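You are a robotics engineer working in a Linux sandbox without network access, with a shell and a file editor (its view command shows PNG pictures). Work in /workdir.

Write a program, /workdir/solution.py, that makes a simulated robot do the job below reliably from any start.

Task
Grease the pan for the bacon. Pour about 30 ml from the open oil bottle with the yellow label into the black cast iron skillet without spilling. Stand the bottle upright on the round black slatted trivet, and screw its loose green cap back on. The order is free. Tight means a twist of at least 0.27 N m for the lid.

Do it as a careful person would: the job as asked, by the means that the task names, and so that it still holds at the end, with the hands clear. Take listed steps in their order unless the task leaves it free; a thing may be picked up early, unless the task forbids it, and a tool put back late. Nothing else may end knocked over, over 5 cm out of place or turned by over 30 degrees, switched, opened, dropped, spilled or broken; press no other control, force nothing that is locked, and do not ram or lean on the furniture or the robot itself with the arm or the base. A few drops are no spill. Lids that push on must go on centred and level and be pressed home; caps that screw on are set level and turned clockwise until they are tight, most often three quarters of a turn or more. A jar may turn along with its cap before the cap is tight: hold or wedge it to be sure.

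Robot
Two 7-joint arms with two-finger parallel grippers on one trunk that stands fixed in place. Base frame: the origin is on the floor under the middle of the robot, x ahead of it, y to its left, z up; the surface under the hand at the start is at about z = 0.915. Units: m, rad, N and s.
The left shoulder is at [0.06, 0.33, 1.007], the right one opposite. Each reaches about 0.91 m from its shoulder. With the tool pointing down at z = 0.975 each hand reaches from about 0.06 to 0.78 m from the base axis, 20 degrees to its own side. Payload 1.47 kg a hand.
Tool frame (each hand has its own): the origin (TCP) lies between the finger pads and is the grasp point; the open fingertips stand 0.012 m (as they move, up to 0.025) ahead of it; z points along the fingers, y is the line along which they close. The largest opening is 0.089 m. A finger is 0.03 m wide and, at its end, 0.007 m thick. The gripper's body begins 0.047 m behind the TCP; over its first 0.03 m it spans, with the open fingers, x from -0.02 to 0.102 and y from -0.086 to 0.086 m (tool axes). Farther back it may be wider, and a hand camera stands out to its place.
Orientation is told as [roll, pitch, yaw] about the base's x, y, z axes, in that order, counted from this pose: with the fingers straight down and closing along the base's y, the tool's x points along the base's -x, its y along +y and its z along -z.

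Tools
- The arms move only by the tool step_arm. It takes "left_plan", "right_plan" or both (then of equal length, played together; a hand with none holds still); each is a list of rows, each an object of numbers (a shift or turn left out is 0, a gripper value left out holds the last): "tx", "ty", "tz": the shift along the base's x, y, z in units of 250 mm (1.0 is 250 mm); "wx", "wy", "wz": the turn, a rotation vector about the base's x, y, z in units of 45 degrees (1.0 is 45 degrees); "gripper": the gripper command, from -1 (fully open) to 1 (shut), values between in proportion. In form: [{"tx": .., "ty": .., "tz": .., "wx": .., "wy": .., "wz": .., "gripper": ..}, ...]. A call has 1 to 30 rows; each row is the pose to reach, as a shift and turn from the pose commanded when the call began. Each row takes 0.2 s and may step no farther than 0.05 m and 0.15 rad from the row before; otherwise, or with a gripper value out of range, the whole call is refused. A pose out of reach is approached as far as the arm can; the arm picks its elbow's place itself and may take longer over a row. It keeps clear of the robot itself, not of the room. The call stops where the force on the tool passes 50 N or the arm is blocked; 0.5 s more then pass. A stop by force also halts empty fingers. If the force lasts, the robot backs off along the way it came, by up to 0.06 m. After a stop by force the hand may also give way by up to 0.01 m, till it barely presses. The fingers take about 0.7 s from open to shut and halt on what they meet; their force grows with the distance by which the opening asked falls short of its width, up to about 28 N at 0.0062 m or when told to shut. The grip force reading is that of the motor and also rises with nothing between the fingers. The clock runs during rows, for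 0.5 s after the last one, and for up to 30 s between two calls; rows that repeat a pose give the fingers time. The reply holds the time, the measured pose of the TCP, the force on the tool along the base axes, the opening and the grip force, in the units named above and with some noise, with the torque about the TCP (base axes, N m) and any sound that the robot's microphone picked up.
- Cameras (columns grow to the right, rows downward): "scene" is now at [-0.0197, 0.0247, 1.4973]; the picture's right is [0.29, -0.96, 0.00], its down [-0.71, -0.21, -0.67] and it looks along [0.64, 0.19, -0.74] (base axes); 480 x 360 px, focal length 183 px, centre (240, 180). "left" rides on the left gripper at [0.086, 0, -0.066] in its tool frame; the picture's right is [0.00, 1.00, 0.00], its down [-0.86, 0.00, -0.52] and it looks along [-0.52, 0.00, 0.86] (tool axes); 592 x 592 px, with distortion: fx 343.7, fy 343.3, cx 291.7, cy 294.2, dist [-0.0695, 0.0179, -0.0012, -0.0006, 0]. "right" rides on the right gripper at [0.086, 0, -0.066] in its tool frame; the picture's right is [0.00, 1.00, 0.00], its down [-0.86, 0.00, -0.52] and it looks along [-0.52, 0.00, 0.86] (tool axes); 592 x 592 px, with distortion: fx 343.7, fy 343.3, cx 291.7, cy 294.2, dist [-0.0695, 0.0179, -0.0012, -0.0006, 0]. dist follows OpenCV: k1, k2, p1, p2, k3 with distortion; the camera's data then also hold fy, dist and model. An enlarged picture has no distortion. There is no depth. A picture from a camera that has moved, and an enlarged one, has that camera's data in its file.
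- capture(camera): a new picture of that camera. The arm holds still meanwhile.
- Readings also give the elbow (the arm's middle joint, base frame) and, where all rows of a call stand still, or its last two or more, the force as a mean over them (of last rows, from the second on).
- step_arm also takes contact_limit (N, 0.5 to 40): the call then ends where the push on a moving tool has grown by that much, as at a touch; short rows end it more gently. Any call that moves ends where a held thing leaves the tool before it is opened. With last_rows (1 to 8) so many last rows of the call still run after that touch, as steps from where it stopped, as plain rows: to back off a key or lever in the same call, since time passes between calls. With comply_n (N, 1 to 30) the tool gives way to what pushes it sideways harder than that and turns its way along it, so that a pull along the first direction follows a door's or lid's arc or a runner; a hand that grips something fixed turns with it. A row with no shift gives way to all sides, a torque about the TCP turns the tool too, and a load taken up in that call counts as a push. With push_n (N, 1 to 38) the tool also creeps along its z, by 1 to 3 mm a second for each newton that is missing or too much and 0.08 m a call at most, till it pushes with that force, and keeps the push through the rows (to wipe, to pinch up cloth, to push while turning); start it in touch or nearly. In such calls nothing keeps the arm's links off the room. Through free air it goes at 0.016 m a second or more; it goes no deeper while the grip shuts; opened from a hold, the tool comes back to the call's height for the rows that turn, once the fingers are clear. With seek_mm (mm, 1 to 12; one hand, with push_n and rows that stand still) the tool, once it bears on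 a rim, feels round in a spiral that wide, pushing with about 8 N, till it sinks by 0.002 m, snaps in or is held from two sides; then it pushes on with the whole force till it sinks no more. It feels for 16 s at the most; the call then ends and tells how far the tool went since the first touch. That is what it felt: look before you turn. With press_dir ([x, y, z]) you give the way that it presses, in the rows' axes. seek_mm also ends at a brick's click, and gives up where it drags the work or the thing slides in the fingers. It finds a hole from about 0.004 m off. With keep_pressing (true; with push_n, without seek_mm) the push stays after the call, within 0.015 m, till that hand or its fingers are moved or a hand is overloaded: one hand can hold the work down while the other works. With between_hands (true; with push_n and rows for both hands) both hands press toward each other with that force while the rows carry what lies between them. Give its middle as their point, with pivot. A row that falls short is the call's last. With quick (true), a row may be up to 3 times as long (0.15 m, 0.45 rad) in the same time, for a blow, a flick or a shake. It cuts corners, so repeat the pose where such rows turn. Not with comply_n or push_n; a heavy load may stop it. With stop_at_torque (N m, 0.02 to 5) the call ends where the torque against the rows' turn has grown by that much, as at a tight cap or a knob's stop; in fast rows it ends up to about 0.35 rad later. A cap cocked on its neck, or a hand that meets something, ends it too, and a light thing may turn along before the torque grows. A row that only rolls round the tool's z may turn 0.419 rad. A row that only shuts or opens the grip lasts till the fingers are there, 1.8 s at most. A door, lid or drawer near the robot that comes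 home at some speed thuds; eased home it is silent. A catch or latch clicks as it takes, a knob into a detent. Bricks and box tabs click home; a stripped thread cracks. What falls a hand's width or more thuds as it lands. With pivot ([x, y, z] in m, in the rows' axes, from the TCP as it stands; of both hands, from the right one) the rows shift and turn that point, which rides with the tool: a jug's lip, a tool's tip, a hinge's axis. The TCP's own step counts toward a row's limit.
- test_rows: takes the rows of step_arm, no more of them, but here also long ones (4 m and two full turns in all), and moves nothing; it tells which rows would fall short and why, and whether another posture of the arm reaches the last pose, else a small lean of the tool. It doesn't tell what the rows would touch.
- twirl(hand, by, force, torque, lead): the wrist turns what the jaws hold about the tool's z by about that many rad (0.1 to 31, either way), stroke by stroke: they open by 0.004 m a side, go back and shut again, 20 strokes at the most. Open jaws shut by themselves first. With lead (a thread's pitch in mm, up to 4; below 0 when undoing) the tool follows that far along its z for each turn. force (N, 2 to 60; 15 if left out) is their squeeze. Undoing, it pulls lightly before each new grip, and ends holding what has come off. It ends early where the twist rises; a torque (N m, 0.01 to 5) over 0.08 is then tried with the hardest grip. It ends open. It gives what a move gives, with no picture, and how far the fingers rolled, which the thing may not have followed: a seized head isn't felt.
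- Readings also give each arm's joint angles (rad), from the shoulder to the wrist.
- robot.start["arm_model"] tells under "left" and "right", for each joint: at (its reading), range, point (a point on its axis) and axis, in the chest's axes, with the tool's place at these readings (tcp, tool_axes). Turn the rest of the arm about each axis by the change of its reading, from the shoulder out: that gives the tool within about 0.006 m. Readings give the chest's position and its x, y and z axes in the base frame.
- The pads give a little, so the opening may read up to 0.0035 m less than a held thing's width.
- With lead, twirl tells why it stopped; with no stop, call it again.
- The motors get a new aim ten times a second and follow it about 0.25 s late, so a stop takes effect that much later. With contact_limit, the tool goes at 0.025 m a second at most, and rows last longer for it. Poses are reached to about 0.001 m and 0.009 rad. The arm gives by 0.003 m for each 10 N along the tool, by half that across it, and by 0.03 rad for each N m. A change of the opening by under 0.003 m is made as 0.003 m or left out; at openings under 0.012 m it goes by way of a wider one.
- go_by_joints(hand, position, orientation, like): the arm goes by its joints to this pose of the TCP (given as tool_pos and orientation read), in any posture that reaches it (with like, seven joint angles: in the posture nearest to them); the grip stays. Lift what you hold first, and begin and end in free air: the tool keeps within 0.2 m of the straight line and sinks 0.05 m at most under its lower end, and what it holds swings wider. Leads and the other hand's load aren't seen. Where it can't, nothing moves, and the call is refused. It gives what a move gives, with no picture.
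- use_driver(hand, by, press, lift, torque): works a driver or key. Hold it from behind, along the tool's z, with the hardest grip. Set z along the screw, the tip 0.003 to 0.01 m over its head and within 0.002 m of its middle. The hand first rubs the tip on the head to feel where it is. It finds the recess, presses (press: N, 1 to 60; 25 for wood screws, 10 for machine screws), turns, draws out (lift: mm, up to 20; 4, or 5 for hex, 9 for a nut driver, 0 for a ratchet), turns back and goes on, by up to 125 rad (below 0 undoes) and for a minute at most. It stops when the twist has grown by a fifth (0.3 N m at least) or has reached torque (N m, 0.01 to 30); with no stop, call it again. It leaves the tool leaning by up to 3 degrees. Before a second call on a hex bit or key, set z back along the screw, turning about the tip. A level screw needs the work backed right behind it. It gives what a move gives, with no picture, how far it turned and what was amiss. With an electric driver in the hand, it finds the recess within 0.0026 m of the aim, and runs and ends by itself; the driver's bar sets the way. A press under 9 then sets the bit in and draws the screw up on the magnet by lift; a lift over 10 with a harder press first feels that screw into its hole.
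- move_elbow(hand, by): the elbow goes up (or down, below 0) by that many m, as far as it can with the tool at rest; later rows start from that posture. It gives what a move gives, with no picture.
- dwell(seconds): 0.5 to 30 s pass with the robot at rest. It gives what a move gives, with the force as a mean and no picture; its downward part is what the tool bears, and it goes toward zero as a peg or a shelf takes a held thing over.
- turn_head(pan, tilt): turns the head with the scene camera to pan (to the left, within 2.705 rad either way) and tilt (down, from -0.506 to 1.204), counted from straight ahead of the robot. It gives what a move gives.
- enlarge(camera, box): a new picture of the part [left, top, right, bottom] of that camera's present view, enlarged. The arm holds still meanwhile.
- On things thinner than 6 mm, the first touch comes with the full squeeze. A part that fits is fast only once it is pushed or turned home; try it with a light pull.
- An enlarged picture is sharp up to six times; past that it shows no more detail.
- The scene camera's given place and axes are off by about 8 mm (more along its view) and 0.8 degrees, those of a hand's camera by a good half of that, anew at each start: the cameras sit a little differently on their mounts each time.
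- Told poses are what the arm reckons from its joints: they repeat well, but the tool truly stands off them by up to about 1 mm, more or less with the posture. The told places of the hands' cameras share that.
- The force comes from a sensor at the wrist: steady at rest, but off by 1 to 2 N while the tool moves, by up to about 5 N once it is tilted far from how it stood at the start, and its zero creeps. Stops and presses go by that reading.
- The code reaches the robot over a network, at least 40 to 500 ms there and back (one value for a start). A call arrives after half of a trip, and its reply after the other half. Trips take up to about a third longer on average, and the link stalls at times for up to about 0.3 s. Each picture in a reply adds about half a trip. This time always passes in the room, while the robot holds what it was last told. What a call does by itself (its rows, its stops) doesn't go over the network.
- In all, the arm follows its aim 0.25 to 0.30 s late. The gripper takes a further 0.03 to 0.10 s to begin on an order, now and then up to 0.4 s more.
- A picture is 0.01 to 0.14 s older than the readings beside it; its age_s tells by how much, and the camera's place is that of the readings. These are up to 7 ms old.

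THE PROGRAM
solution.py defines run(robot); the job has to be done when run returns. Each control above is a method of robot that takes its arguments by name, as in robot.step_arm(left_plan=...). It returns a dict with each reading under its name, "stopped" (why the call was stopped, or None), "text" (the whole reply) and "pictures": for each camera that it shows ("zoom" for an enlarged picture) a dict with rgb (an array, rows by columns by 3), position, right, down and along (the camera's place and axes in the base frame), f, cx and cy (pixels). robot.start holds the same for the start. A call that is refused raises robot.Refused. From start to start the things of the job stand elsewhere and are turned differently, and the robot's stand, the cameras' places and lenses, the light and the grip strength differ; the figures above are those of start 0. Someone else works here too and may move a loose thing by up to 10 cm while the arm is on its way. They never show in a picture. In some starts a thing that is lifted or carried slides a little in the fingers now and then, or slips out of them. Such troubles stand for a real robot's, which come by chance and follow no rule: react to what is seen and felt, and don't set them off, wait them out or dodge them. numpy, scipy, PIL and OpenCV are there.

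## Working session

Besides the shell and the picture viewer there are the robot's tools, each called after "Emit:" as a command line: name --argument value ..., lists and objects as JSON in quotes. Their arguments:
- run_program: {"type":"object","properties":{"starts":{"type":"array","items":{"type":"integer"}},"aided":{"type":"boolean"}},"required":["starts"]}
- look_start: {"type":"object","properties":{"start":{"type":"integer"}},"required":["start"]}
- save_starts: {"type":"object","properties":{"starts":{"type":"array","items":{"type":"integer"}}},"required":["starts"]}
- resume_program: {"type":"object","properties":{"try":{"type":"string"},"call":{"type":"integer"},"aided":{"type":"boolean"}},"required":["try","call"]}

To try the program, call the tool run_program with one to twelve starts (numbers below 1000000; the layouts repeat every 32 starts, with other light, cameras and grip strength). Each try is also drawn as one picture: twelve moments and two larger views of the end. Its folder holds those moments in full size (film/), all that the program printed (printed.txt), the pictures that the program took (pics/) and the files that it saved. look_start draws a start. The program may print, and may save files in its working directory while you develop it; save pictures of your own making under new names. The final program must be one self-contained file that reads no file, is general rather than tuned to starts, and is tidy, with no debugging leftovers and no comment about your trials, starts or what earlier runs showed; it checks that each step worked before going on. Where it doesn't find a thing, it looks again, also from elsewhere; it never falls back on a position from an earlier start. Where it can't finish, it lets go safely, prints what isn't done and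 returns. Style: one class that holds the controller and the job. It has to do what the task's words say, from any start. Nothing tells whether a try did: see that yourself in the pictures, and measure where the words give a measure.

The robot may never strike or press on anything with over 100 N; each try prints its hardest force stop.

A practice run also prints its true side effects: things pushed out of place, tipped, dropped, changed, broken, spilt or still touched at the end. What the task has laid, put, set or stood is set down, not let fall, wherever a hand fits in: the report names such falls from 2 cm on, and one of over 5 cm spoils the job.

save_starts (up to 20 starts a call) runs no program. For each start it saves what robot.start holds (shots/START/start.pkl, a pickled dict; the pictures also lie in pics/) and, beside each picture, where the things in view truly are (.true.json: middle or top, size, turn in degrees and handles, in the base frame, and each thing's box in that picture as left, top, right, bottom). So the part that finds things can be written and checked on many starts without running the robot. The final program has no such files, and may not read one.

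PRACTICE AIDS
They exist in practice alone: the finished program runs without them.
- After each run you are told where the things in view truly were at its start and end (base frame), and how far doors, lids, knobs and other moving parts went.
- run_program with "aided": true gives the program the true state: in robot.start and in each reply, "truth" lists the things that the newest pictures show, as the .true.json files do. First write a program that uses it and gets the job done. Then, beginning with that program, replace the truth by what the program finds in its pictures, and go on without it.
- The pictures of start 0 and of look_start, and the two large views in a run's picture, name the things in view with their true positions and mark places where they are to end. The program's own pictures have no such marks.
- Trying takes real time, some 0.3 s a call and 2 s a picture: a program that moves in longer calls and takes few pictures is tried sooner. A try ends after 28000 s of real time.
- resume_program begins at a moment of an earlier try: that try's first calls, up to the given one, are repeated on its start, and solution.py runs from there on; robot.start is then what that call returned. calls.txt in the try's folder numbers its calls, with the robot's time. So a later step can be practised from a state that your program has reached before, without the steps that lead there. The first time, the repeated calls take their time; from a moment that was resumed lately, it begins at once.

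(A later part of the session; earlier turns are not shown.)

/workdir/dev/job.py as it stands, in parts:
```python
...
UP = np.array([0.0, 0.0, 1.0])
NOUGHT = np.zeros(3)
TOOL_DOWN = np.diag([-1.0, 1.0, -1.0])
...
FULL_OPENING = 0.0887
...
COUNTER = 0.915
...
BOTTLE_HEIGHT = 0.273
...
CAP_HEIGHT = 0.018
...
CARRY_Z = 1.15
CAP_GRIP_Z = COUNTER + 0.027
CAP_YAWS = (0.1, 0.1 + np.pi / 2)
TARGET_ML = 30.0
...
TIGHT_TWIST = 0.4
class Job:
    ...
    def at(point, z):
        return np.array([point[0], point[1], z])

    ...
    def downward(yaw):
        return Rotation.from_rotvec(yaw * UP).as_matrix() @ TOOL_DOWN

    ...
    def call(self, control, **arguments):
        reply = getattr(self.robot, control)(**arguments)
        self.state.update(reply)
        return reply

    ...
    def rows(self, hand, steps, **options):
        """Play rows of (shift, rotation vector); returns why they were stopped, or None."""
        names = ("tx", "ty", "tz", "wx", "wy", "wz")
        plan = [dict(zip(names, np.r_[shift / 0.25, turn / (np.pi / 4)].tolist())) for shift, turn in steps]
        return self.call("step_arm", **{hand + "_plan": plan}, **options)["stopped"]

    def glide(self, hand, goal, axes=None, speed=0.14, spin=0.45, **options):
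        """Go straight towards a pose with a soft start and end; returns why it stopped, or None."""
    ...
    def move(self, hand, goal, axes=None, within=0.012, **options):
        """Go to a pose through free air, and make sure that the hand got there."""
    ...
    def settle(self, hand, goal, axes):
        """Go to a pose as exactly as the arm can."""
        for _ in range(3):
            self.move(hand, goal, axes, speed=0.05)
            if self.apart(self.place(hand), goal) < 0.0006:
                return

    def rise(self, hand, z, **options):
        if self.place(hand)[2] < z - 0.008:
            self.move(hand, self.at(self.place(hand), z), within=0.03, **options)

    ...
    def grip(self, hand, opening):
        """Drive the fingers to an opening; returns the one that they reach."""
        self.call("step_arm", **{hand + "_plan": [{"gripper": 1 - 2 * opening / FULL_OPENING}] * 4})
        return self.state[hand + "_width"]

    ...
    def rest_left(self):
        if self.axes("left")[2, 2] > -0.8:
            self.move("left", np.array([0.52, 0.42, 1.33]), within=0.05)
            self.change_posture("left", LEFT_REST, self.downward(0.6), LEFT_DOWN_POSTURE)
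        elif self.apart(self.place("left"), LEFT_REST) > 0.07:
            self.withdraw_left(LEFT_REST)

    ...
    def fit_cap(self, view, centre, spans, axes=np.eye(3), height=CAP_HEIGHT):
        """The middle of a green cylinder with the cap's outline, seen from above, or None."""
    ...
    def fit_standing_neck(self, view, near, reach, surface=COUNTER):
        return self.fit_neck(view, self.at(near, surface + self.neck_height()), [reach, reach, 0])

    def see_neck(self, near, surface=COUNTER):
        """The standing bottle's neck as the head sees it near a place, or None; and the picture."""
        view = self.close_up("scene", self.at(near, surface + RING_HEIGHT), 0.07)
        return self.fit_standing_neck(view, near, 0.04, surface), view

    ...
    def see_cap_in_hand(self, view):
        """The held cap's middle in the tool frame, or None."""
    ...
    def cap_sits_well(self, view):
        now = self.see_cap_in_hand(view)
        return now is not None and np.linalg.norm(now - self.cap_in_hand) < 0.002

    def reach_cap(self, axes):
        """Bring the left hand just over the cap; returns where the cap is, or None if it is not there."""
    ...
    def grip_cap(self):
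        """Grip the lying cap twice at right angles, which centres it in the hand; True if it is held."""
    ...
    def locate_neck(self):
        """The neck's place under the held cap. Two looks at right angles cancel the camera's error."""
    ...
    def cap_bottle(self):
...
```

```bash
cd /workdir; sed -n 720,1100p dev/job.py; echo ------; cat dev/harness.py
```

```text
        steeper, seconds, flowing = 0.0, 1.0, False
        for _ in range(40):
            self.dose(np.radians(steeper), seconds)
            lost_ml = (full_weight - self.weight(1.0)) / OIL_NEWTON_PER_ML
            pan, tint = self.floor_tint(pan, yaw)
            added = max(0.0, self.puddle_ml(tint) - self.poured_ml)
            self.poured_ml += added
            if self.poured_ml > TARGET_ML - 1.5 or lost_ml > self.poured_ml + 50 or self.tilt() > steepest:
                break
            flowing = flowing or added > 0.5
            if flowing:
                flow = added / (seconds + 0.2)
                boost = 0.5 if flow < 1.5 else 0.0
                steeper = added / OIL_ML_PER_DEGREE + boost
                seconds = float(np.clip(0.9 * (TARGET_ML - self.poured_ml) / (flow + 5 * boost) - 0.2, 0.2, 2.0))
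            else:
                steeper, seconds = 1.0, 1.0
        return abs(self.poured_ml - TARGET_ML) < 6

    def pour(self):
        if self.poured_ml > TARGET_ML - 4:
            return self.poured_ml < TARGET_ML + 6
        pan = self.find_pan()
        self.rest_left()
        self.take_bottle()
        # The fuller the bottle, the sooner the oil reaches its mouth.
        onset = np.radians(np.clip(84.3 - 2.8 * (self.weight(1.0) - 6.44), 70, 88))
        yaw = self.pouring_yaw(pan)
        self.carry(self.pouring_place(pan, yaw), yaw)
        if self.slide() > 0.03:
            raise RuntimeError("the bottle has slid too far to pour from it")
        pan = self.watch_pan(pan)
        place = self.pouring_place(pan, yaw)
        self.move("right", self.at(place, self.place("right")[2]), self.sideways(yaw, 0.5), spin=0.3)
        self.move("right", place, self.sideways(yaw, onset - np.radians(7)), spin=0.25)
        enough = self.meter_oil(self.aim(pan, yaw), yaw, onset + np.radians(10))
        self.stand_upright()
        self.rest_left()
        return enough

    # ---------------------------------------------------------------- the cap

    def see_cap_in_hand(self, view):
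        """The held cap's middle in the tool frame, or None."""
        if not 0.03 < self.state["left_width"] < 0.042:
            return None
        place, axes = self.place("left"), self.axes("left")
        middle = place + (CAP_GRIP_Z - COUNTER - CAP_HEIGHT / 2) * axes[:, 2]
        cap = self.fit_cap(view, middle, [0.016, 0.004, 0], axes @ TOOL_DOWN)
        return None if cap is None else (cap - place) @ axes

    def cap_sits_well(self, view):
        now = self.see_cap_in_hand(view)
        return now is not None and np.linalg.norm(now - self.cap_in_hand) < 0.002

    def reach_cap(self, axes):
        """Bring the left hand just over the cap; returns where the cap is, or None if it is not there."""
        self.grip("left", FULL_OPENING)
        cap = self.find_cap()
        for z in (1.1, 0.985, 0.985):
            self.move("left", self.at(cap, z), axes, within=0.03)
            before, cap = cap, self.fit_cap(self.view("left"), cap, [0.12, 0.12, 0])
            if cap is None or (z < 1 and self.apart(cap, before) < 0.006):
                return cap
        return None

    def grip_cap(self):
        """Grip the lying cap twice at right angles, which centres it in the hand; True if it is held."""
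        first, second = map(self.downward, CAP_YAWS)
        cap = self.reach_cap(first)
        if cap is None:
            return False
        self.grip("left", 0.062)
        if self.glide("left", self.at(cap, CAP_GRIP_Z), first, speed=0.03, contact_limit=6):
            return False
        if self.grip("left", 0.0) < 0.03:
            return False
        middle = self.at(self.place("left"), CAP_GRIP_Z)
        self.grip("left", 0.056)
        self.settle("left", middle, second)
        self.grip("left", 0.0)
        self.cap_in_hand = self.see_cap_in_hand(self.view("left"))
        return self.cap_in_hand is not None

    def take_cap(self):
        for _ in range(6):
            if self.grip_cap():
                self.glide("left", self.at(self.place("left"), 1.0), speed=0.05)
                if self.cap_sits_well(self.view("left")):
                    return
            self.put_cap_down(self.place("left"))
            self.rest_left()
        raise RuntimeError("the cap could not be picked up")

    def put_cap_down(self, spot):
        """Set the cap down on the counter, if the hand holds it, and open the fingers."""
        if self.cap_in_hand is not None and self.state["left_width"] > 0.03:
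            for z in (1.1, 0.98):
                if self.place("left")[2] > z:
                    self.move("left", self.at(spot, z), within=0.03)
            self.glide("left", self.at(spot, CAP_GRIP_Z - 0.002), speed=0.02, contact_limit=4)
        self.grip("left", FULL_OPENING)
        self.cap_in_hand = None

    def locate_neck(self):
        """The neck's place under the held cap. Two looks at right angles cancel the camera's error."""
        near, seen, turns = self.place("right"), [], []
        for yaw in reversed(CAP_YAWS):
            axes = self.downward(yaw)
            self.move("left", self.at(near, 1.245), axes)
            view = self.view("left")
            if not self.cap_sits_well(view):
                raise RuntimeError("the cap has slid in the fingers")
            near = self.fit_standing_neck(view, near, 0.022)
            if near is None:
                raise RuntimeError("the bottle's neck is not seen under the cap")
            seen.append(near[:2])
            turns.append(axes[:2, :2])
        return seen[1] - turns[1] @ np.linalg.solve(turns[0] - turns[1], seen[0] - seen[1])

    def seat_cap(self, neck):
        """Lower the cap over the neck, feeling round for the way in if it lands on the rim; True if it is on."""
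        axes = self.downward(CAP_YAWS[0])
        on_rim = CAP_GRIP_Z + BOTTLE_HEIGHT
        self.settle("left", self.at(neck, on_rim + 0.005), axes)
        if not self.glide("left", self.at(neck, on_rim - 0.018), speed=0.01, contact_limit=5):
            return False
        if self.place("left")[2] > on_rim - 0.008:
            self.rows("left", [(NOUGHT, NOUGHT)] * 3, push_n=6, seek_mm=4)
        if not on_rim - 0.016 < self.place("left")[2] < on_rim - 0.008:
            return False
        self.glide("left", self.at(neck, self.place("left")[2]), axes, speed=0.01)
        return True

    def tighten_cap(self, least_turn):
        """Turn the seated cap clockwise till it is tight. One that jams before `least_turn` is taken off again."""
        turned = 0.0
        for _ in range(2):
            reply = self.call("twirl", hand="left", by=10.0, force=20, torque=TIGHT_TWIST, lead=3)
            turned += abs(reply["fingers rolled"])
            if reply["stopped"]:
                break
        if "torque asked" in (reply["stopped"] or "") and turned >= least_turn:
            self.cap_in_hand = None
            self.capped = True
            return True
        self.call("twirl", hand="left", by=-min(turned, 6.0) - 1.0, force=30, lead=-3)
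        self.grip("left", 0.0)
        if self.glide("left", self.at(self.place("left"), 1.245), speed=0.02, contact_limit=6):
            self.cap_in_hand = None
            self.capped = True
            raise RuntimeError("the cap is stuck on the neck")
        self.cap_in_hand = self.see_cap_in_hand(self.view("left"))
        if self.cap_in_hand is None:
            raise RuntimeError("the cap is no longer in the hand")
        return False

    def cap_bottle(self):
        if self.capped:
            return False
        if not self.bottle_held:
            self.take_bottle()
        self.carry(RIGHT_WAIT)
        self.take_cap()
        self.withdraw_left(LEFT_WAIT)
        self.carry(self.find_free_spot())
        self.set_down(COUNTER)
        # Pressed on to the counter, the bottle stands plumb and does not rock under the cap.
        if not (self.grip_anew() and self.lower_until(-10.0)):
            raise RuntimeError("the bottle could not be held down for capping")
        for least_turn in (2.0, 2.0, 0.0):
            if self.seat_cap(self.locate_neck()) and self.tighten_cap(least_turn):
                self.grip("left", FULL_OPENING)
                self.rest_left()
                return self.see_neck(self.place("right"))[0] is not None
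            self.rise("left", 1.245, speed=0.03)
        raise RuntimeError("the cap could not be screwed on")

    # ---------------------------------------------------------------- the trivet

    def is_over_trivet(self, within):
        """Look at the trivet past the held bottle and note where it now is; True if the bottle is over its middle."""
        view = self.look(np.arctan2(self.trivet[1], self.trivet[0]), 0.85)
        seen = self.fit_trivet(view, self.trivet, [0.128, 0.128, 0], 0.22)
        self.trivet = seen if seen is not None and self.apart(seen, self.trivet) < 0.06 else None
        return self.trivet is not None and self.apart(self.trivet, self.place("right")) < within

    def put_bottle_away(self):
        if not self.bottle_held or self.place("right")[2] < CARRY_Z - 0.05:
            self.take_bottle()
        for attempt in range(6):
            if self.trivet is None:
                self.rest_right()
                self.trivet = self.find_trivet()
            self.carry(self.trivet)
            if self.is_over_trivet(0.007 + 0.003 * attempt):
                self.set_down(TRIVET_TOP)
                if self.is_over_trivet(0.025):
                    break
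        else:
            raise RuntimeError("the bottle could not be centred on the trivet")
        self.release_bottle()
        self.rest_right()
        neck, _ = self.see_neck(self.trivet, TRIVET_TOP)
        return neck is not None and self.apart(neck, self.trivet) < 0.04

    # ---------------------------------------------------------------- the whole job

    def clear_bottle(self):
        """Take the right hand, with the bottle if it holds it, out of the left hand's way."""
        if self.bottle_held and self.check_hold():
            self.carry(RIGHT_WAIT)
        else:
            self.rest_right()

    def return_cap(self):
        if self.cap_in_hand is not None:
            self.withdraw_left(LEFT_WAIT)
            self.guarded(self.clear_bottle)
            self.put_cap_down(self.find_free_spot())
        self.grip("left", FULL_OPENING)

    def return_bottle(self):
        self.clear_bottle()
        if self.bottle_held:
            self.carry(self.find_free_spot())
            self.set_down(COUNTER)
            self.release_bottle()

    def guarded(self, step):
        """Run a step; returns what it returns, or None after reporting what broke it off."""
        try:
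            return step()
        except (RuntimeError, self.robot.Refused) as trouble:
            print("Trouble:", trouble)
            return None

    def let_go(self):
        """Set what the hands hold down on bare counter, and take both hands out of the way."""
        for _ in range(3):
            for step in (self.stand_upright, self.return_cap, self.rest_left, self.return_bottle, self.rest_right):
                self.guarded(step)
            if not self.bottle_held and self.cap_in_hand is None:
                return

    def persist(self, step):
        """Do a part of the job, anew from empty hands each time that it is broken off; True if it got done."""
        for _ in range(4):
            done = self.guarded(step)
            if not done:
                self.let_go()
            if done is not None:
                return done
        return False

    def run(self):
        parts = {"pour the oil": self.pour, "screw the cap on": self.cap_bottle,
                 "stand the bottle on the trivet": self.put_bottle_away}
        self.guarded(self.get_ready)
        not_done = [name for name, step in parts.items() if not self.persist(step)]
        print(f"About {self.poured_ml:.0f} ml of oil are in the skillet.")
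        print("Not done: " + ", ".join(not_done) + "." if not_done else "All done.")


def run(robot):
    with warnings.catch_warnings():
        warnings.filterwarnings("ignore", message="Gimbal lock")
        Job(robot).run()
------


# ---- development harness
import pickle as _pk, traceback as _tb
np.set_printoptions(precision=4, suppress=True, linewidth=200)
_LOG = open('trace.txt', 'w')
def _fmt(x):
    if isinstance(x, dict): return '<view %s>' % x.get('n')
    if isinstance(x, np.ndarray): return str(np.round(x, 4).tolist()) if x.size <= 3 else '<arr>'
    if isinstance(x, (tuple, list)): return '(' + ','.join(_fmt(i) for i in x) + ')'
    if callable(x): return (x.__qualname__.split('.') + ['f'])[1]
    if isinstance(x, (float, np.floating)): return '%.4g' % x
    return str(x)[:70]
_D = [0]
def _log(s, *a): _LOG.write('%6.1f %s%s\n' % (s.state['time_s'], ' ' * _D[0], ' '.join(map(str, a)))); _LOG.flush()
def _trace(name, static=False):
    f = getattr(Job, name)
    def g(s, *a, **k):
        _D[0] += 1
        try: r = f(*a, **k) if static else f(s, *a, **k)
        finally: _D[0] -= 1
        _log(s, name, _fmt(a[:1] if name == 'search' else a), '->', _fmt(r)); return r
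    setattr(Job, name, g)
for _n in [n for n, f in vars(Job).items() if callable(f) and not isinstance(f, staticmethod) and n not in ('__init__', 'run', 'call', 'place', 'axes', 'stance', 'greenness', 'neck_height', 'slide', 'right_yaw', 'fit_standing_neck', 'search', 'look', 'guarded', 'rows', 'move', 'view', 'sample', 'balanced', 'neck_model', 'foot_under_hand', 'tilt', 'views', 'close_up', 'floor_tint', 'fit_neck', 'glide', 'turn_head', 'calibrate_hand_camera', 'pouring_place', 'rise', 'see_neck', 'settle')]: _trace(_n)
_search = Job.search
def _s(s, score, centre, spans, step, least, axes=np.eye(3)):
    p = _search(s, score, centre, spans, step, -1e9, axes); v = float(score(p[None])[0])
    _log(s, ' search', _fmt(score), _fmt(p), '%.2f' % v, '' if v > least else 'LOW')
    return p if v > least else None
Job.search = _s
_tb_, _su = Job.watch_pan, Job.stand_upright
def _lvl(s, tag):
    o = s.robot.r.capture(camera='right'); v = o['pictures']['right']
    _pk.dump(dict(pic={k: x for k, x in v.items() if k != 'rgb'}, png=cv2.imencode('.png', v['rgb'])[1], truth=o.get('truth'), mount=s.mount['right'], st={k: x for k, x in s.state.items() if k not in ('pictures', 'truth', 'text', 'arm_model')}), open(tag + '.pkl', 'wb')); s.robot.n += 1
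def _wp(s, pan):
    r = _tb_(s, pan)
    if s.bottle_held and s.tilt() < 0.1 and s.poured_ml == 0: _lvl(s, 'level0')
    return r
_pour = Job.pour
def _p(s):
    r = _pour(s); _lvl(s, 'level1'); return r
Job.watch_pan, Job.pour = _wp, _p
_view, _call = Job.view, Job.call
_N = [0]; _MEM = {}; _C = [0]
def _truth(s, T):
    for t in T or []:
        n = t['name'].split()[-1]
        if n in ('bottle', 'lid', 'trivet', 'skillet', 'mill') and 'centre' in t:
            key = (t['centre'], t.get('yaw'), t.get('tilt')); old = _MEM.get(n)
            if old is None or np.abs(np.subtract(old[0], key[0])).max() > 0.0015 or old[2] != key[2]:
                _MEM[n] = key; h = 'left' if n == 'lid' else 'right'; p, R = s.place(h), s.axes(h); rel = (np.array(t['centre']) - p) @ R
                _log(s, 'TRUE', n, *key, ('in hand %s' % _fmt(rel)) if np.linalg.norm(rel) < 0.1 else '')
def _v(s, camera, box=None):
    v = _view(s, camera, box); _N[0] += 1; v['n'] = _N[0]
    _pk.dump(dict(pic={k: x for k, x in v.items() if k != 'rgb'}, png=cv2.imencode('.png', v['rgb'])[1], truth=s.robot.truth, camera=camera, st={k: x for k, x in s.state.items() if k not in ('pictures', 'truth', 'text', 'arm_model')}), open('v%03d.pkl' % _N[0], 'wb'))
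    _truth(s, s.robot.truth); return v
def _c(s, control, **k):
    o = _call(s, control, **k)
    extra = [l for l in o['text'].split('\n') if not l.startswith(('right_', 'left_', 'chest', 'head', 'time', 'left joints', 'right joints'))]
    if o['stopped'] or extra: _log(s, 'CALL', s.robot.n, control, _fmt(s.place('right')), _fmt(s.place('left')), str(extra or o['stopped'])[:330])
    return o
Job.view, Job.call = _v, _c
class _Proxy:
    def __init__(s, r): s.r = r; s.start = r.start; s.Refused = r.Refused; s.truth = None; s.n = 0
    def __getattr__(s, name):
        def f(**k):
            s.n += 1; o = getattr(s.r, name)(**k)
            if name in ('capture', 'enlarge'): s.truth = o.get('truth')
            return o
        return f
_run = run
def run(robot):
    try: _run(_Proxy(robot))
    except Exception: _tb.print_exc()
```

```bash
cd /workdir; cp dev/job.py dev/job_v2.py; python - <<'EOF'
s=open('dev/job.py').read()
a=s.index('    def see_cap_in_hand(self, view):'); b=s.index('    def reach_cap(self, axes):')
s=s[:a]+'''    def see_cap_in_hand(self, view):
        """Note how far under the TCP the held cap's middle now is; False if the fingers do not hold it."""
        place, axes = self.place("left"), self.axes("left")
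        cap = self.fit_cap(view, place + 0.012 * axes[:, 2], [0, 0.004, 0.02], axes @ TOOL_DOWN)
        if cap is None or not 0.03 < self.state["left_width"] < 0.042:
            return False
        self.cap_depth = (cap - place) @ axes[:, 2] - 0.001
        return True

    def check_cap(self):
        """Make sure that the cap is still held, and see where; returns the picture."""
        view = self.view("left")
        if not self.see_cap_in_hand(view):
            raise RuntimeError("the cap has left the fingers")
        return view

'''+s[b:]
s=s.replace('''        self.grip("left", 0.0)
        self.cap_in_hand = self.see_cap_in_hand(self.view("left"))
        return self.cap_in_hand is not None
''','''        self.grip("left", 0.0)
        self.cap_held = self.see_cap_in_hand(self.view("left"))
        return self.cap_held
''')
s=s.replace('''        for _ in range(6):
            if self.grip_cap():
                self.glide("left", self.at(self.place("left"), 1.0), speed=0.05)
                if self.cap_sits_well(self.view("left")):
                    return
''','''        """Grip the cap and lift it; where it slides down to the fingertips, put it back and grip it anew."""
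        for attempt in range(8):
            if self.grip_cap():
                self.glide("left", self.at(self.place("left"), 0.98), speed=0.05)
                if self.see_cap_in_hand(self.view("left")) and self.cap_depth < 0.019 + 0.001 * attempt:
                    return
''')
s=s.replace('''        if self.cap_in_hand is not None and self.state["left_width"] > 0.03:
            for z in (1.1, 0.98):
                if self.place("left")[2] > z:
                    self.move("left", self.at(spot, z), within=0.03)
            self.glide("left", self.at(spot, CAP_GRIP_Z - 0.002), speed=0.02, contact_limit=4)
        self.grip("left", FULL_OPENING)
        self.cap_in_hand = None
''','''        if self.cap_held and self.state["left_width"] > 0.03:
            for z in (1.1, 0.98):
                if self.place("left")[2] > z + 0.01:
                    self.move("left", self.at(spot, z), within=0.03)
            self.glide("left", self.at(spot, CAP_GRIP_Z - 0.004), speed=0.02, contact_limit=4)
        self.grip("left", FULL_OPENING)
        self.cap_held = False
''')
s=s.replace('''            self.move("left", self.at(near, 1.245), axes)
            view = self.view("left")
            if not self.cap_sits_well(view):
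                raise RuntimeError("the cap has slid in the fingers")
            near = self.fit_standing_neck(view, near, 0.022)
''','''            self.move("left", self.at(near, CAP_ON_RIM_Z + self.cap_depth + 0.03), axes)
            near = self.fit_standing_neck(self.check_cap(), near, 0.022)
''')
a=s.index('    def seat_cap(self, neck):'); b=s.index('    def cap_bottle(self):')
s=s[:a]+'''    def cap_is_seated(self):
        self.check_cap()
        return self.place("left")[2] - self.cap_depth < CAP_ON_RIM_Z - 0.006

    def seat_cap(self, neck):
        """Lower the cap over the neck, feeling round for the way in if it lands on the rim; True if it is on."""
        axes = self.downward(CAP_YAWS[0])
        self.settle("left", self.at(neck, CAP_ON_RIM_Z + self.cap_depth + 0.008), axes)
        self.check_cap()
        if not self.glide("left", self.at(neck, CAP_ON_RIM_Z + self.cap_depth - 0.02), speed=0.01, contact_limit=5):
            return False
        if self.cap_is_seated():
            return True
        self.rows("left", [(NOUGHT, NOUGHT)] * 3, push_n=6, seek_mm=4)
        return self.cap_is_seated()

    def tighten_cap(self, neck, least_turn):
        """Grip the seated cap anew and turn it clockwise; True if it gets tight, and not before `least_turn`."""
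        self.grip("left", 0.046)
        self.cap_held, self.capped = False, True
        self.settle("left", self.at(neck, CAP_TURN_Z), self.downward(CAP_YAWS[0]))
        turned = 0.0
        for _ in range(2):
            reply = self.call("twirl", hand="left", by=10.0, force=20, torque=TIGHT_TWIST, lead=3)
            turned += abs(reply["fingers rolled"])
            if reply["stopped"]:
                return "torque asked" in reply["stopped"] and turned >= least_turn
        return False

    def take_cap_off(self):
        self.call("twirl", hand="left", by=-7.0, force=40, lead=-3)
        self.grip("left", 0.0)
        if self.glide("left", self.place("left") + 0.04 * UP, speed=0.02, contact_limit=6):
            raise RuntimeError("the cap is stuck on the neck")
        self.cap_held, self.capped = True, False
        self.check_cap()

'''+s[b:]
s=s.replace('''        for least_turn in (2.0, 2.0, 0.0):
            if self.seat_cap(self.locate_neck()) and self.tighten_cap(least_turn):
                self.grip("left", FULL_OPENING)
                self.rest_left()
                return self.see_neck(self.place("right"))[0] is not None
            self.rise("left", 1.245, speed=0.03)
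''','''        for least_turn in (2.0, 2.0, 0.0, 0.0):
            neck = self.locate_neck()
            if not self.seat_cap(neck):
                self.rise("left", self.place("left")[2] + 0.03, speed=0.03)
            elif self.tighten_cap(neck, least_turn):
                self.grip("left", FULL_OPENING)
                self.rest_left()
                return self.see_neck(self.place("right"))[0] is not None
            else:
                self.take_cap_off()
''')
s=s.replace('        self.cap_in_hand = None\n        self.capped = False','        self.cap_held = False\n        self.cap_depth = None\n        self.capped = False')
s=s.replace('        if self.cap_in_hand is not None:\n            self.withdraw_left','        if self.cap_held:\n            self.withdraw_left')
s=s.replace('if not self.bottle_held and self.cap_in_hand is None:','if not (self.bottle_held or self.cap_held):')
s=s.replace('CAP_GRIP_Z = COUNTER + 0.027\n','CAP_GRIP_Z = COUNTER + 0.025\nCAP_ON_RIM_Z = COUNTER + BOTTLE_HEIGHT + CAP_HEIGHT / 2\nCAP_TURN_Z = CAP_ON_RIM_Z + 0.007\n')
open('dev/job.py','w').write(s)
EOF
grep -n "cap_in_hand\b\|cap_sits_well" dev/job.py; awk 'length>120' dev/job.py; python -c "import ast;ast.parse(open('/workdir/dev/job.py').read())"; grep -n "seat_cap\|twirl\|seek\|CALL.*step_arm" runs/025/*26*/trace.txt runs/025/*/trace.txt 2>/dev/null | head -20; ls runs/025 | head -30
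```

```text
765:    def see_cap_in_hand(self, view):
777:        if not self.see_cap_in_hand(view):
807:        self.cap_held = self.see_cap_in_hand(self.view("left"))
815:                if self.see_cap_in_hand(self.view("left")) and self.cap_depth < 0.019 + 0.001 * attempt:ls: cannot access 'runs/025': No such file or directory
```

```bash
cd /workdir; ls; cat dev/sumr.py; ls */025* 2>/dev/null | head
```

```text
dev
pics
runs
shots
solution.py
start0
import sys,glob,re,collections
for d in sorted(glob.glob('/workdir/runs/%s_*'%sys.argv[1])):
    L=open(d+'/trace.txt').read().split('\n'); sc=collections.defaultdict(list); ev=[]; pud=[]
    for l in L:
        m=re.search(r'search (\w+) \[.*\] (-?[\d.]+) ?(LOW)?',l)
        if m: sc[m[1]].append(float(m[2]))
        if m and m[3]: ev.append('%s LOW %s@%s'%(m[1],m[2],l.split()[0]))
        if 'twirl' in l: ev.append('twirl '+str(re.findall(r'rolled: (-?[\d.]+)',l))+('' if 'torque asked' in l else l[l.index('stopp'):][:80] if 'stopp' in l else ' nostop')+' z'+re.findall(r', ([\d.]+)\] \[\'',l)[0])
        elif 'since the first touch' in l: ev.append('seek'+re.findall(r'touch: (\[.*?\])',l)[0])
        elif 'CALL' in l and 'changed by as much' not in l: ev.append(l[:6]+l[l.rindex('] [')+2:][:130])
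        if 'puddle_ml' in l: pud.append('%.0f'%float(l.split()[-1]))
        if 'TRUE bottle' in l and 'in hand' in l:
            h=eval(l[l.index('in hand')+8:])
            if abs(h[0]-0.031)>0.005 or abs(h[2])>0.007: ev.append('slid%s@%s'%([round(x*1e3) for x in h],l.split()[0]))
        if '-> False' in l and not 'lower_until' in l: ev.append(l.split()[1]+' False@'+l.split()[0])
    print(d[-9:],' '.join('%s %.2f'%(k.replace('fit_','')[:6],min(x for x in v if x>0.0 or len(v)==1)) for k,v in sc.items()),'|',','.join(pud))
    print('    ','; '.join(ev)[:900]); t=open(d+'/printed.txt').read()
    if 'Trouble' in t or 'Not done' in t: print('    ',t[:600])
runs/025_start10:
calls.txt
film
film.png
level0.pkl
level1.pkl
pics
printed.txt
solution.py
trace.txt
```

```bash
cd /workdir; grep -n -A14 "locate_neck" runs/025_start3/trace.txt | cut -c1-260 | head -50; cat dev/job.py dev/harness.py > solution.py
```

```text
186: 203.9   locate_neck () -> [0.4105, 0.1009]
187- 211.5    CALL 114 step_arm [0.4116, 0.1059, 1.0187] [0.4103, 0.1021, 1.2043] ["stopped in row 10 (left hand): the force on the tool changed by as much as was asked; the commanded pose now lies on the row's line, as far along as the tool got"]
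188- 212.8   seat_cap ([0.4105, 0.1009]) -> True
189- 247.4    CALL 116 twirl [0.4118, 0.1057, 1.0186] [0.4107, 0.1015, 1.2017] ['fingers rolled: 4.224', 'strokes: 4', 'stopped: the twist at the wrist rose to the torque asked for']
190- 247.4   tighten_cap (2) -> True
191- 249.5   grip (left,0.0887) -> 0.0884
192- 255.4    withdraw_left ([0.28, 0.42, 1.34]) -> None
193- 255.4   rest_left () -> None
194- 255.4   TRUE lid [0.411, 0.102, 1.183] -87.0 0 
195- 255.4     search fit_cap [0.4168, 0.1081, 1.1795] 0.94 
196- 255.4   fit_cap (<view 37>,[0.4116, 0.1054, 1.1795],(0.04,0.04,0),<arr>,0.0244) -> [0.4168, 0.1081, 1.1795]
197- 255.4  cap_bottle () -> True
198- 255.4 persist (<locals>) -> True
199- 259.0     TRUE bottle [0.411, 0.102, 1.182] 164.0 0 in hand [0.0324, 0.0002, -0.0037]
200- 259.0     TRUE lid [0.41, 0.102, 1.313] -87.0 0 
```

Emit:
run_program --starts '[26,2,7,10,14,29]' --aided true

```text
start 26: the program ran to its end; ended at 348 s after 169 calls; force stops 0; side effects: none; picture: runs/026_start26/film.png
truly, at the start (base frame, m): sunflower oil bottle middle [0.482, 0.348, 1.051], turned 34.0 degrees; cast iron skillet middle [0.772, 0.0, 0.954], turned 39.0 degrees; trivet top [0.321, -0.307, 0.933], turned 80.0 degrees; lid middle [0.31, 0.02, 0.924], turned -90.0 degrees; pepper mill middle [0.35, 0.45, 1.005], turned -90.0 degrees; trivet middle [0.321, -0.307, 0.924], turned 80.0 degrees
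truly, at the end (base frame, m): sunflower oil bottle middle [0.319, -0.304, 1.069], turned 39.0 degrees; cast iron skillet middle [0.772, 0.0, 0.954], turned 39.0 degrees; lid middle [0.319, -0.304, 1.201], turned -79.0 degrees; pepper mill middle [0.35, 0.45, 1.005], turned -90.0 degrees; trivet middle [0.321, -0.307, 0.924], turned 80.0 degrees; soap pump middle [0.534, -0.562, 1.053], slid to -0.0 (shut 0.0, open 0.014); soap spout collar middle [0.534, -0.546, 1.031], turned to 0.0 degrees (shut 0.0, open 60.0); disposer button middle [0.528, -0.442, 0.933], slid to -0.0 (shut 0.0, open 0.006)
truly, parts that move: soap pump slides from 0 (shut) to 14 (open) mm: -0 at the start, -0 to -0 on the way, -0 at the end; disposer button slides from 0 (shut) to 6 (open) mm: -0 at the start, -0 to -0 on the way, -0 at the end; soap spout collar turns from 0 (shut) to 60 (open) degrees: 0 at the start, 0 to 0 on the way, 0 at the end
About 29 ml of oil are in the skillet.
All done.

start 2: the program ran to its end; ended at 380 s after 194 calls; force stops 0; side effects: none; picture: runs/026_start2/film.png
truly, at the start (base frame, m): sunflower oil bottle middle [0.454, 0.197, 1.051], turned 109.0 degrees; cast iron skillet middle [0.965, -0.213, 0.954], turned -6.0 degrees; trivet top [0.567, -0.331, 0.933], turned 133.0 degrees; lid middle [0.46, -0.13, 0.924], turned -90.0 degrees; pepper mill middle [0.5, 0.3, 1.005], turned -90.0 degrees
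truly, at the end (base frame, m): sunflower oil bottle middle [0.572, -0.322, 1.069], turned 44.0 degrees; cast iron skillet middle [0.965, -0.213, 0.954], turned -6.0 degrees; lid middle [0.572, -0.322, 1.201], turned -117.0 degrees; trivet middle [0.567, -0.331, 0.924], turned 133.0 degrees; pepper mill middle [0.5, 0.3, 1.005], turned -90.0 degrees
truly, parts that move: disposer button slides from 0 (shut) to 6 (open) mm: -0 at the start, -0 to -0 on the way, -0 at the end; soap pump slides from 0 (shut) to 14 (open) mm: -0 at the start, -0 to -0 on the way, -0 at the end
About 30 ml of oil are in the skillet.
All done.

start 7: the program ran to its end; ended at 323 s after 156 calls; force stops 0; side effects: none; picture: runs/026_start7/film.png
truly, at the start (base frame, m): sunflower oil bottle middle [0.475, 0.147, 1.051], turned 15.0 degrees; cast iron skillet middle [0.858, -0.124, 0.954], turned -1.0 degrees; trivet top [0.398, -0.422, 0.933], turned -141.0 degrees; lid middle [0.36, -0.03, 0.924], turned -90.0 degrees; pepper mill middle [0.4, 0.4, 1.005], turned -90.0 degrees
truly, at the end (base frame, m): sunflower oil bottle middle [0.399, -0.426, 1.069], turned -37.0 degrees; cast iron skillet middle [0.858, -0.124, 0.954], turned -1.0 degrees; trivet top [0.398, -0.422, 0.933], turned -141.0 degrees; lid middle [0.399, -0.426, 1.201], turned -122.0 degrees; pepper mill middle [0.4, 0.4, 1.005], turned -90.0 degrees; trivet middle [0.398, -0.422, 0.924], turned -141.0 degrees
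truly, parts that move: disposer button slides from 0 (shut) to 6 (open) mm: -0 at the start, -0 to -0 on the way, -0 at the end; soap pump slides from 0 (shut) to 14 (open) mm: -0 at the start, -0 to -0 on the way, -0 at the end
About 30 ml of oil are in the skillet.
All done.

start 10: the program ran to its end; ended at 298 s after 163 calls; force stops 0; side effects: none; picture: runs/026_start10/film.png
truly, at the start (base frame, m): sunflower oil bottle middle [0.503, 0.173, 1.051], turned -17.0 degrees; cast iron skillet middle [0.891, -0.023, 0.954], turned 12.0 degrees; trivet top [0.532, -0.341, 0.933], turned 19.0 degrees; lid middle [0.46, 0.07, 0.924], turned -90.0 degrees
truly, at the end (base frame, m): sunflower oil bottle middle [0.54, -0.338, 1.069], turned -51.0 degrees; cast iron skillet middle [0.891, -0.023, 0.954], turned 12.0 degrees; lid middle [0.54, -0.338, 1.201], turned -116.0 degrees; trivet middle [0.532, -0.341, 0.924], turned 19.0 degrees; pepper mill middle [0.5, 0.5, 1.005], turned -90.0 degrees; soap pump middle [0.684, -0.512, 1.053], slid to -0.0 (shut 0.0, open 0.014); soap spout collar middle [0.684, -0.496, 1.031], turned to 0.0 degrees (shut 0.0, open 60.0)
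truly, parts that move: soap pump slides from 0 (shut) to 14 (open) mm: -0 at the start, -0 to -0 on the way, -0 at the end; soap spout collar turns from 0 (shut) to 60 (open) degrees: 0 at the start, 0 to 0 on the way, 0 at the end; disposer button slides from 0 (shut) to 6 (open) mm: -0 at the start, -0 to -0 on the way, -0 at the end; tap lever turns from 0 (shut) to 60 (open) degrees: -0 at the start, -0 to -0 on the way, -0 at the end
About 0 ml of oil are in the skillet.
Not done: pour the oil.

start 14: the program ran to its end; ended at 1163 s after 569 calls; force stops 0; side effects: none; picture: runs/026_start14/film.png
truly, at the start (base frame, m): sunflower oil bottle middle [0.487, 0.303, 1.051], turned 130.0 degrees; cast iron skillet middle [0.758, -0.141, 0.954], turned 9.0 degrees; trivet top [0.384, -0.24, 0.933], turned -96.0 degrees; lid middle [0.36, -0.03, 0.924], turned -90.0 degrees; pepper mill middle [0.4, 0.4, 1.005], turned -90.0 degrees; trivet middle [0.384, -0.24, 0.924], turned -96.0 degrees
truly, at the end (base frame, m): sunflower oil bottle middle [0.383, -0.226, 1.069], turned 122.0 degrees; cast iron skillet middle [0.758, -0.141, 0.954], turned 9.0 degrees; pepper mill middle [0.4, 0.4, 1.005], turned -90.0 degrees; trivet middle [0.384, -0.24, 0.924], turned -96.0 degrees
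truly, parts that move: disposer button slides from 0 (shut) to 6 (open) mm: -0 at the start, -0 to -0 on the way, -0 at the end; soap spout collar turns from 0 (shut) to 60 (open) degrees: 0 at the start, 0 to 0 on the way, 0 at the end; soap pump slides from 0 (shut) to 14 (open) mm: -0 at the start, -0 to -0 on the way, -0 at the end
Trouble: the left hand did not get to [ 0.36 -0.03  1.1 ]: stopped in row 5 (left hand): the held thing left the tool; the commanded pose is now the measured one
Trouble: the left hand did not get to [0.41 0.11 1.24]: stopped in row 8 (left hand): the held thing left the tool; the commanded pose is now the measured one
Trouble: the cap could not be screwed on
Trouble: the cap could not be screwed on
About 30 ml of oil are in the skillet.
Not done: screw the cap on.

start 29: the program ran to its end; ended at 264 s after 150 calls; force stops 0; side effects: none; picture: runs/026_start29/film.png
truly, at the start (base frame, m): sunflower oil bottle middle [0.429, 0.018, 1.051], turned -144.0 degrees; cast iron skillet middle [0.772, -0.05, 0.954], turned 39.0 degrees; trivet top [0.324, -0.288, 0.933], turned -156.0 degrees; trivet middle [0.324, -0.288, 0.924], turned -156.0 degrees; lid middle [0.31, -0.03, 0.924], turned -90.0 degrees; pepper mill middle [0.35, 0.4, 1.005], turned -90.0 degrees
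truly, at the end (base frame, m): sunflower oil bottle middle [0.323, -0.284, 1.069], turned -139.0 degrees; cast iron skillet middle [0.772, -0.05, 0.954], turned 39.0 degrees; lid middle [0.323, -0.284, 1.201], turned -80.0 degrees; pepper mill middle [0.35, 0.4, 1.005], turned -90.0 degrees; trivet middle [0.324, -0.288, 0.924], turned -156.0 degrees
truly, parts that move: disposer button slides from 0 (shut) to 6 (open) mm: -0 at the start, -0 to -0 on the way, -0 at the end; soap pump slides from 0 (shut) to 14 (open) mm: -0 at the start, -0 to -0 on the way, -0 at the end; soap spout collar turns from 0 (shut) to 60 (open) degrees: 0 at the start, 0 to 0 on the way, 0 at the end
About 30 ml of oil are in the skillet.
All done.
```

```bash
cd /workdir; python dev/sumr.py 026; grep -n "dose\|puddle\|weight\|check_hold\|TRUE\|aim\|meter" runs/026_start10/trace.txt | cut -c1-200 | head -90
```

```text
6_start10 trivet 0.47 pan 0.49 ring 0.42 calibr 95.22 cap 0.67 | 0,0
     meter_oil False@62.4; pour False@74.3; slid[21, 0, 2]@80.8; slid[14, 0, 2]@87.8; slid[14, 0, 1]@96.5; persist False@108.2; slid[24, 0, 1]@139.9; slid[25, -1, 2]@177.3; slid[25, 0, 2]@188.4; cap_is_seated False@214.2; seek[0.0015, 0.0004, -0.0114]; twirl ['4.66'] z1.2013; is_over_trivet False@277.1
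     About 0 ml of oil are in the skillet.
Not done: pour the oil.

6_start14 trivet 0.43 pan 0.44 ring 0.33 calibr 67.28 cap 0.17 | 0,0,0,0,3,8,12,16,20,27,30
     slid[22, 0, -2]@71.0; slid[22, 1, -2]@76.0; slid[22, 0, -2]@81.1; slid[22, 0, -3]@86.2; slid[22, 1, -2]@91.2; slid[22, 0, -2]@126.2; slid[18, 0, -2]@143.7;  172.3['stopped in row 4 (left hand): the held thing left the tool; the commanded pose is now the measured one']; fit_cap LOW 0.17@172.3; see_cap_in_hand False@172.3;  215.1['stopped in row 5 (left hand): the held thing left the tool; the commanded pose is now the measured one']; slid[19, 1, -2]@223.6; slid[12, 0, -2]@240.6; slid[13, 0, -3]@250.1; slid[23, 0, 0]@296.6; slid[24, 0, -1]@338.2; slid[24, 0, 0]@347.8; slid[21, 0, 11]@351.0;  365.6['heard: thud, thud', 'stopped in row 8 (left hand): the held thing left the tool; the commanded pose is now the measured one']; slid[-7, 0, 1]@444.2; slid[-13, 0, 1]@453.6; slid[-14, 0, 7]@456.8; slid[24, 0, -1]@511.8; slid[24, 0, 0]@521.3; slid[22, 0, 13]@524.5; cap_is_seated False@554.7; seek[-
     Trouble: the left hand did not get to [ 0.36 -0.03  1.1 ]: stopped in row 5 (left hand): the held thing left the tool; the commanded pose is now the measured one
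Trouble: the left hand did not get to [0.41 0.11 1.24]: stopped in row 8 (left hand): the held thing left the tool; the commanded pose is now the measured one
Trouble: the cap could not be screwed on
Trouble: the cap could not be screwed on
About 30 ml of oil are in the skillet.
Not done: screw the cap on.

26_start2 trivet 0.49 pan 0.41 ring 0.48 calibr 82.10 cap 0.66 | 0,0,0,0,0,5,11,18,23,28,30
     slid[-7, 0, -2]@36.7; slid[-7, 0, -2]@45.8; slid[6, 0, -2]@56.6; slid[6, 0, -3]@65.9; slid[5, -1, -1]@68.5; slid[-20, 0, 4]@76.5; slid[-19, 0, 4]@85.5; slid[-20, -1, 5]@88.1; slid[15, 0, -1]@96.6; slid[16, -1, 0]@105.7;  113.3['left hand out of reach, approached as far as the arm can: row 18 (row 18: the arm is stretched; short by 0.006 m and 0.0 rad)']; slid[15, 0, -1]@121.5; slid[15, 0, -1]@121.5; slid[15, 0, 0]@129.7; slid[15, 0, 0]@134.6; slid[15, 0, 0]@139.5; slid[15, 0, -1]@144.2; slid[15, 1, 0]@149.0; slid[15, 0, -1]@153.7; slid[17, -1, 0]@200.1; slid[14, 1, -1]@241.9; slid[13, 0, 0]@251.2; slid[12, 0, 2]@254.3; cap_is_seated False@278.7; seek[-0.0001, -0.0006, 0.0]; twirl ['4.66'] z1.2023; is_over_trivet False@358.3
6_start26 trivet 0.46 pan 0.46 ring 0.39 calibr 67.59 cap 0.65 | 0,0,0,0,0,5,10,18,25,29
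     slid[24, 0, -1]@189.9; slid[24, 0, 0]@202.8; cap_is_seated False@231.6; seek[-0.0013, 0.0015, -0.0115]; twirl ['4.66'] z1.2017; slid[0, 0, -2]@292.4; slid[0, 1, -2]@302.5; slid[-1, 0, 1]@305.9; is_over_trivet False@322.4
6_start29 trivet 0.43 pan 0.40 ring 0.49 calibr 81.48 cap 0.61 | 0,0,0,0,3,6,9,12,18,26,30
     twirl ['4.643'] z1.2014; is_over_trivet False@243.0
26_start7 trivet 0.46 pan 0.37 ring 0.31 calibr 94.92 cap 0.67 | 0,0,0,0,0,3,7,12,15,20,24,27,30
     slid[22, 0, 3]@194.4; slid[22, 0, 3]@204.1; cap_is_seated False@233.3; seek[-0.0015, 0.0013, -0.0115]; twirl ['4.677'] z1.2024
3:   7.2   TRUE bottle [0.503, 0.173, 1.051] -17.0 0 
4:   7.2   TRUE skillet [0.891, -0.023, 0.954] 12.0 0 
5:   7.2   TRUE trivet [0.532, -0.341, 0.924] 19.0 0 
6:   7.2   TRUE mill [0.5, 0.5, 1.005] -90.0 0 
21:  13.8     TRUE lid [0.46, 0.07, 0.924] -90.0 0 
33:  29.5     weight () -> 1.97
36:  34.0     TRUE bottle [0.502, 0.175, 1.181] -15.0 1 in hand [0.0311, -0.0, 0.0028]
39:  34.0    check_hold () -> True
41:  35.8   weight (1) -> 6.98
42:  38.3     TRUE bottle [0.663, 0.03, 1.183] -27.0 0 in hand [0.031, -0.0001, 0.0028]
45:  38.3    check_hold () -> True
52:  51.5     TRUE bottle [0.716, 0.015, 1.118] -39.0 76 in hand [0.0312, -0.0002, 0.0034]
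55:  51.5    check_hold (left) -> True
58:  51.5   aim ([0.8422, -0.0312, 0.928],1.187) -> [0.8416, -0.0309, 0.928]
59:  53.7    weight (1) -> 7.74
62:  56.5    dose (0,1) -> None
63:  58.1    weight (1) -> 7.3
66:  58.1    puddle_ml (<arr>) -> 0
67:  60.8    dose (0.01745,1) -> None
68:  62.4    weight (1) -> 7.14
69:  62.4    TRUE bottle [0.716, 0.015, 1.117] -40.0 77 in hand [0.0307, 0.0001, 0.0031]
72:  62.4    puddle_ml (<arr>) -> 0
73:  62.4   meter_oil ([0.8416, -0.0309, 0.928],1.187,1.619) -> False
82:  75.9      TRUE bottle [0.688, 0.026, 1.184] -26.0 0 in hand [0.0307, 0.0001, 0.0027]
85:  75.9     check_hold () -> True
86:  80.8       TRUE bottle [0.421, -0.359, 1.173] -36.0 1 in hand [0.0212, 0.0002, 0.0019]
89:  80.8      check_hold () -> True
93:  87.8      TRUE bottle [0.441, 0.207, 1.181] -10.0 1 in hand [0.0145, -0.0005, 0.0021]
96:  87.8     check_hold () -> True
99:  94.3      weight () -> 4.31
100:  96.5      weight () -> 0.89
102:  96.5      TRUE bottle [0.441, 0.207, 1.052] -10.0 1 in hand [0.0143, -0.0001, 0.0013]
105:  96.5     check_hold () -> True
114: 108.2      TRUE bottle [0.442, 0.209, 1.051] -10.0 0 
131: 129.5     weight () -> -0.33
134: 134.2     TRUE bottle [0.442, 0.211, 1.18] -10.0 0 in hand [0.0305, 0.0001, 0.0024]
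137: 134.2    check_hold () -> True
139: 139.9     TRUE bottle [0.42, -0.359, 1.177] -36.0 0 in hand [0.0245, -0.0004, 0.0012]
142: 139.9    check_hold () -> True
163: 164.9    TRUE lid [0.46, 0.07, 0.964] -90.0 0 in hand [0.0003, 0.0001, 0.0164]
169: 171.3    TRUE lid [0.44, 0.42, 1.284] -88.0 0 in hand [0.0008, -0.0003, 0.0158]
171: 177.3     TRUE bottle [0.44, 0.102, 1.188] -19.0 0 in hand [0.0253, -0.0007, 0.0019]
174: 177.3    check_hold () -> True
177: 183.7     weight () -> 5.96
178: 185.9     weight () -> -1.87
182: 188.4    TRUE bottle [0.441, 0.101, 1.051] -19.0 0 in hand [0.0246, 0.0003, 0.002]
185: 190.8     weight () -> 0.25
189: 193.6    weight () -> -1.39
190: 195.8    weight () -> -8.06
191: 198.0    weight () -> -10
192: 200.2    weight () -> -9.72
193: 202.4    weight () -> -12.35
195: 205.6     TRUE bottle [0.442, 0.103, 1.052] -19.0 0 in hand [0.0334, 0.0001, 0.0039]
196: 205.6     TRUE lid [0.441, 0.099, 1.23] -86.0 0 in hand [-0.0004, -0.0, 0.0139]
203: 210.1     TRUE lid [0.44, 0.105, 1.227] -176.0 1 in hand [0.0003, -0.0003, 0.0139]
211: 211.6     TRUE lid [0.441, 0.102, 1.206] -176.0 1 in hand [-0.0005, -0.0002, 0.0135]
217: 214.2      TRUE lid [0.441, 0.101, 1.197] -176.0 1 in hand [-0.0001, -0.0009, 0.0141]
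224: 219.7      TRUE lid [0.442, 0.102, 1.186] -176.0 0 in hand [0.0005, -0.0006, 0.0139]
237: 267.6   TRUE lid [0.442, 0.102, 1.183] -84.0 0 
242: 270.7     TRUE bottle [0.442, 0.103, 1.183] -19.0 0 in hand [0.0331, -0.0002, 0.0033]
243: 270.7     TRUE lid [0.442, 0.103, 1.314] -84.0 0 
246: 270.7    check_hold () -> True
248: 275.4     TRUE bottle [0.522, -0.325, 1.184] -46.0 1 in hand [0.0334, -0.0005, 0.0035]
249: 275.4     TRUE lid [0.524, -0.324, 1.315] -111.0 1 
252: 275.4    check_hold () -> True
257: 278.4     TRUE bottle [0.54, -0.338, 1.186] -51.0 1 in hand [0.0332, 0.0002, 0.0021]
258: 278.4     TRUE lid [0.542, -0.336, 1.317] -116.0 1 
261: 278.4    check_hold () -> True
267: 284.9     weight () -> 6.86
268: 287.1     weight () -> -0.64
271: 287.1    TRUE bottle [0.54, -0.338, 1.07] -51.0 0 in hand [0.0334, 0.0, 0.0026]
272: 287.1    TRUE lid [0.541, -0.337, 1.201] -116.0 0 
```

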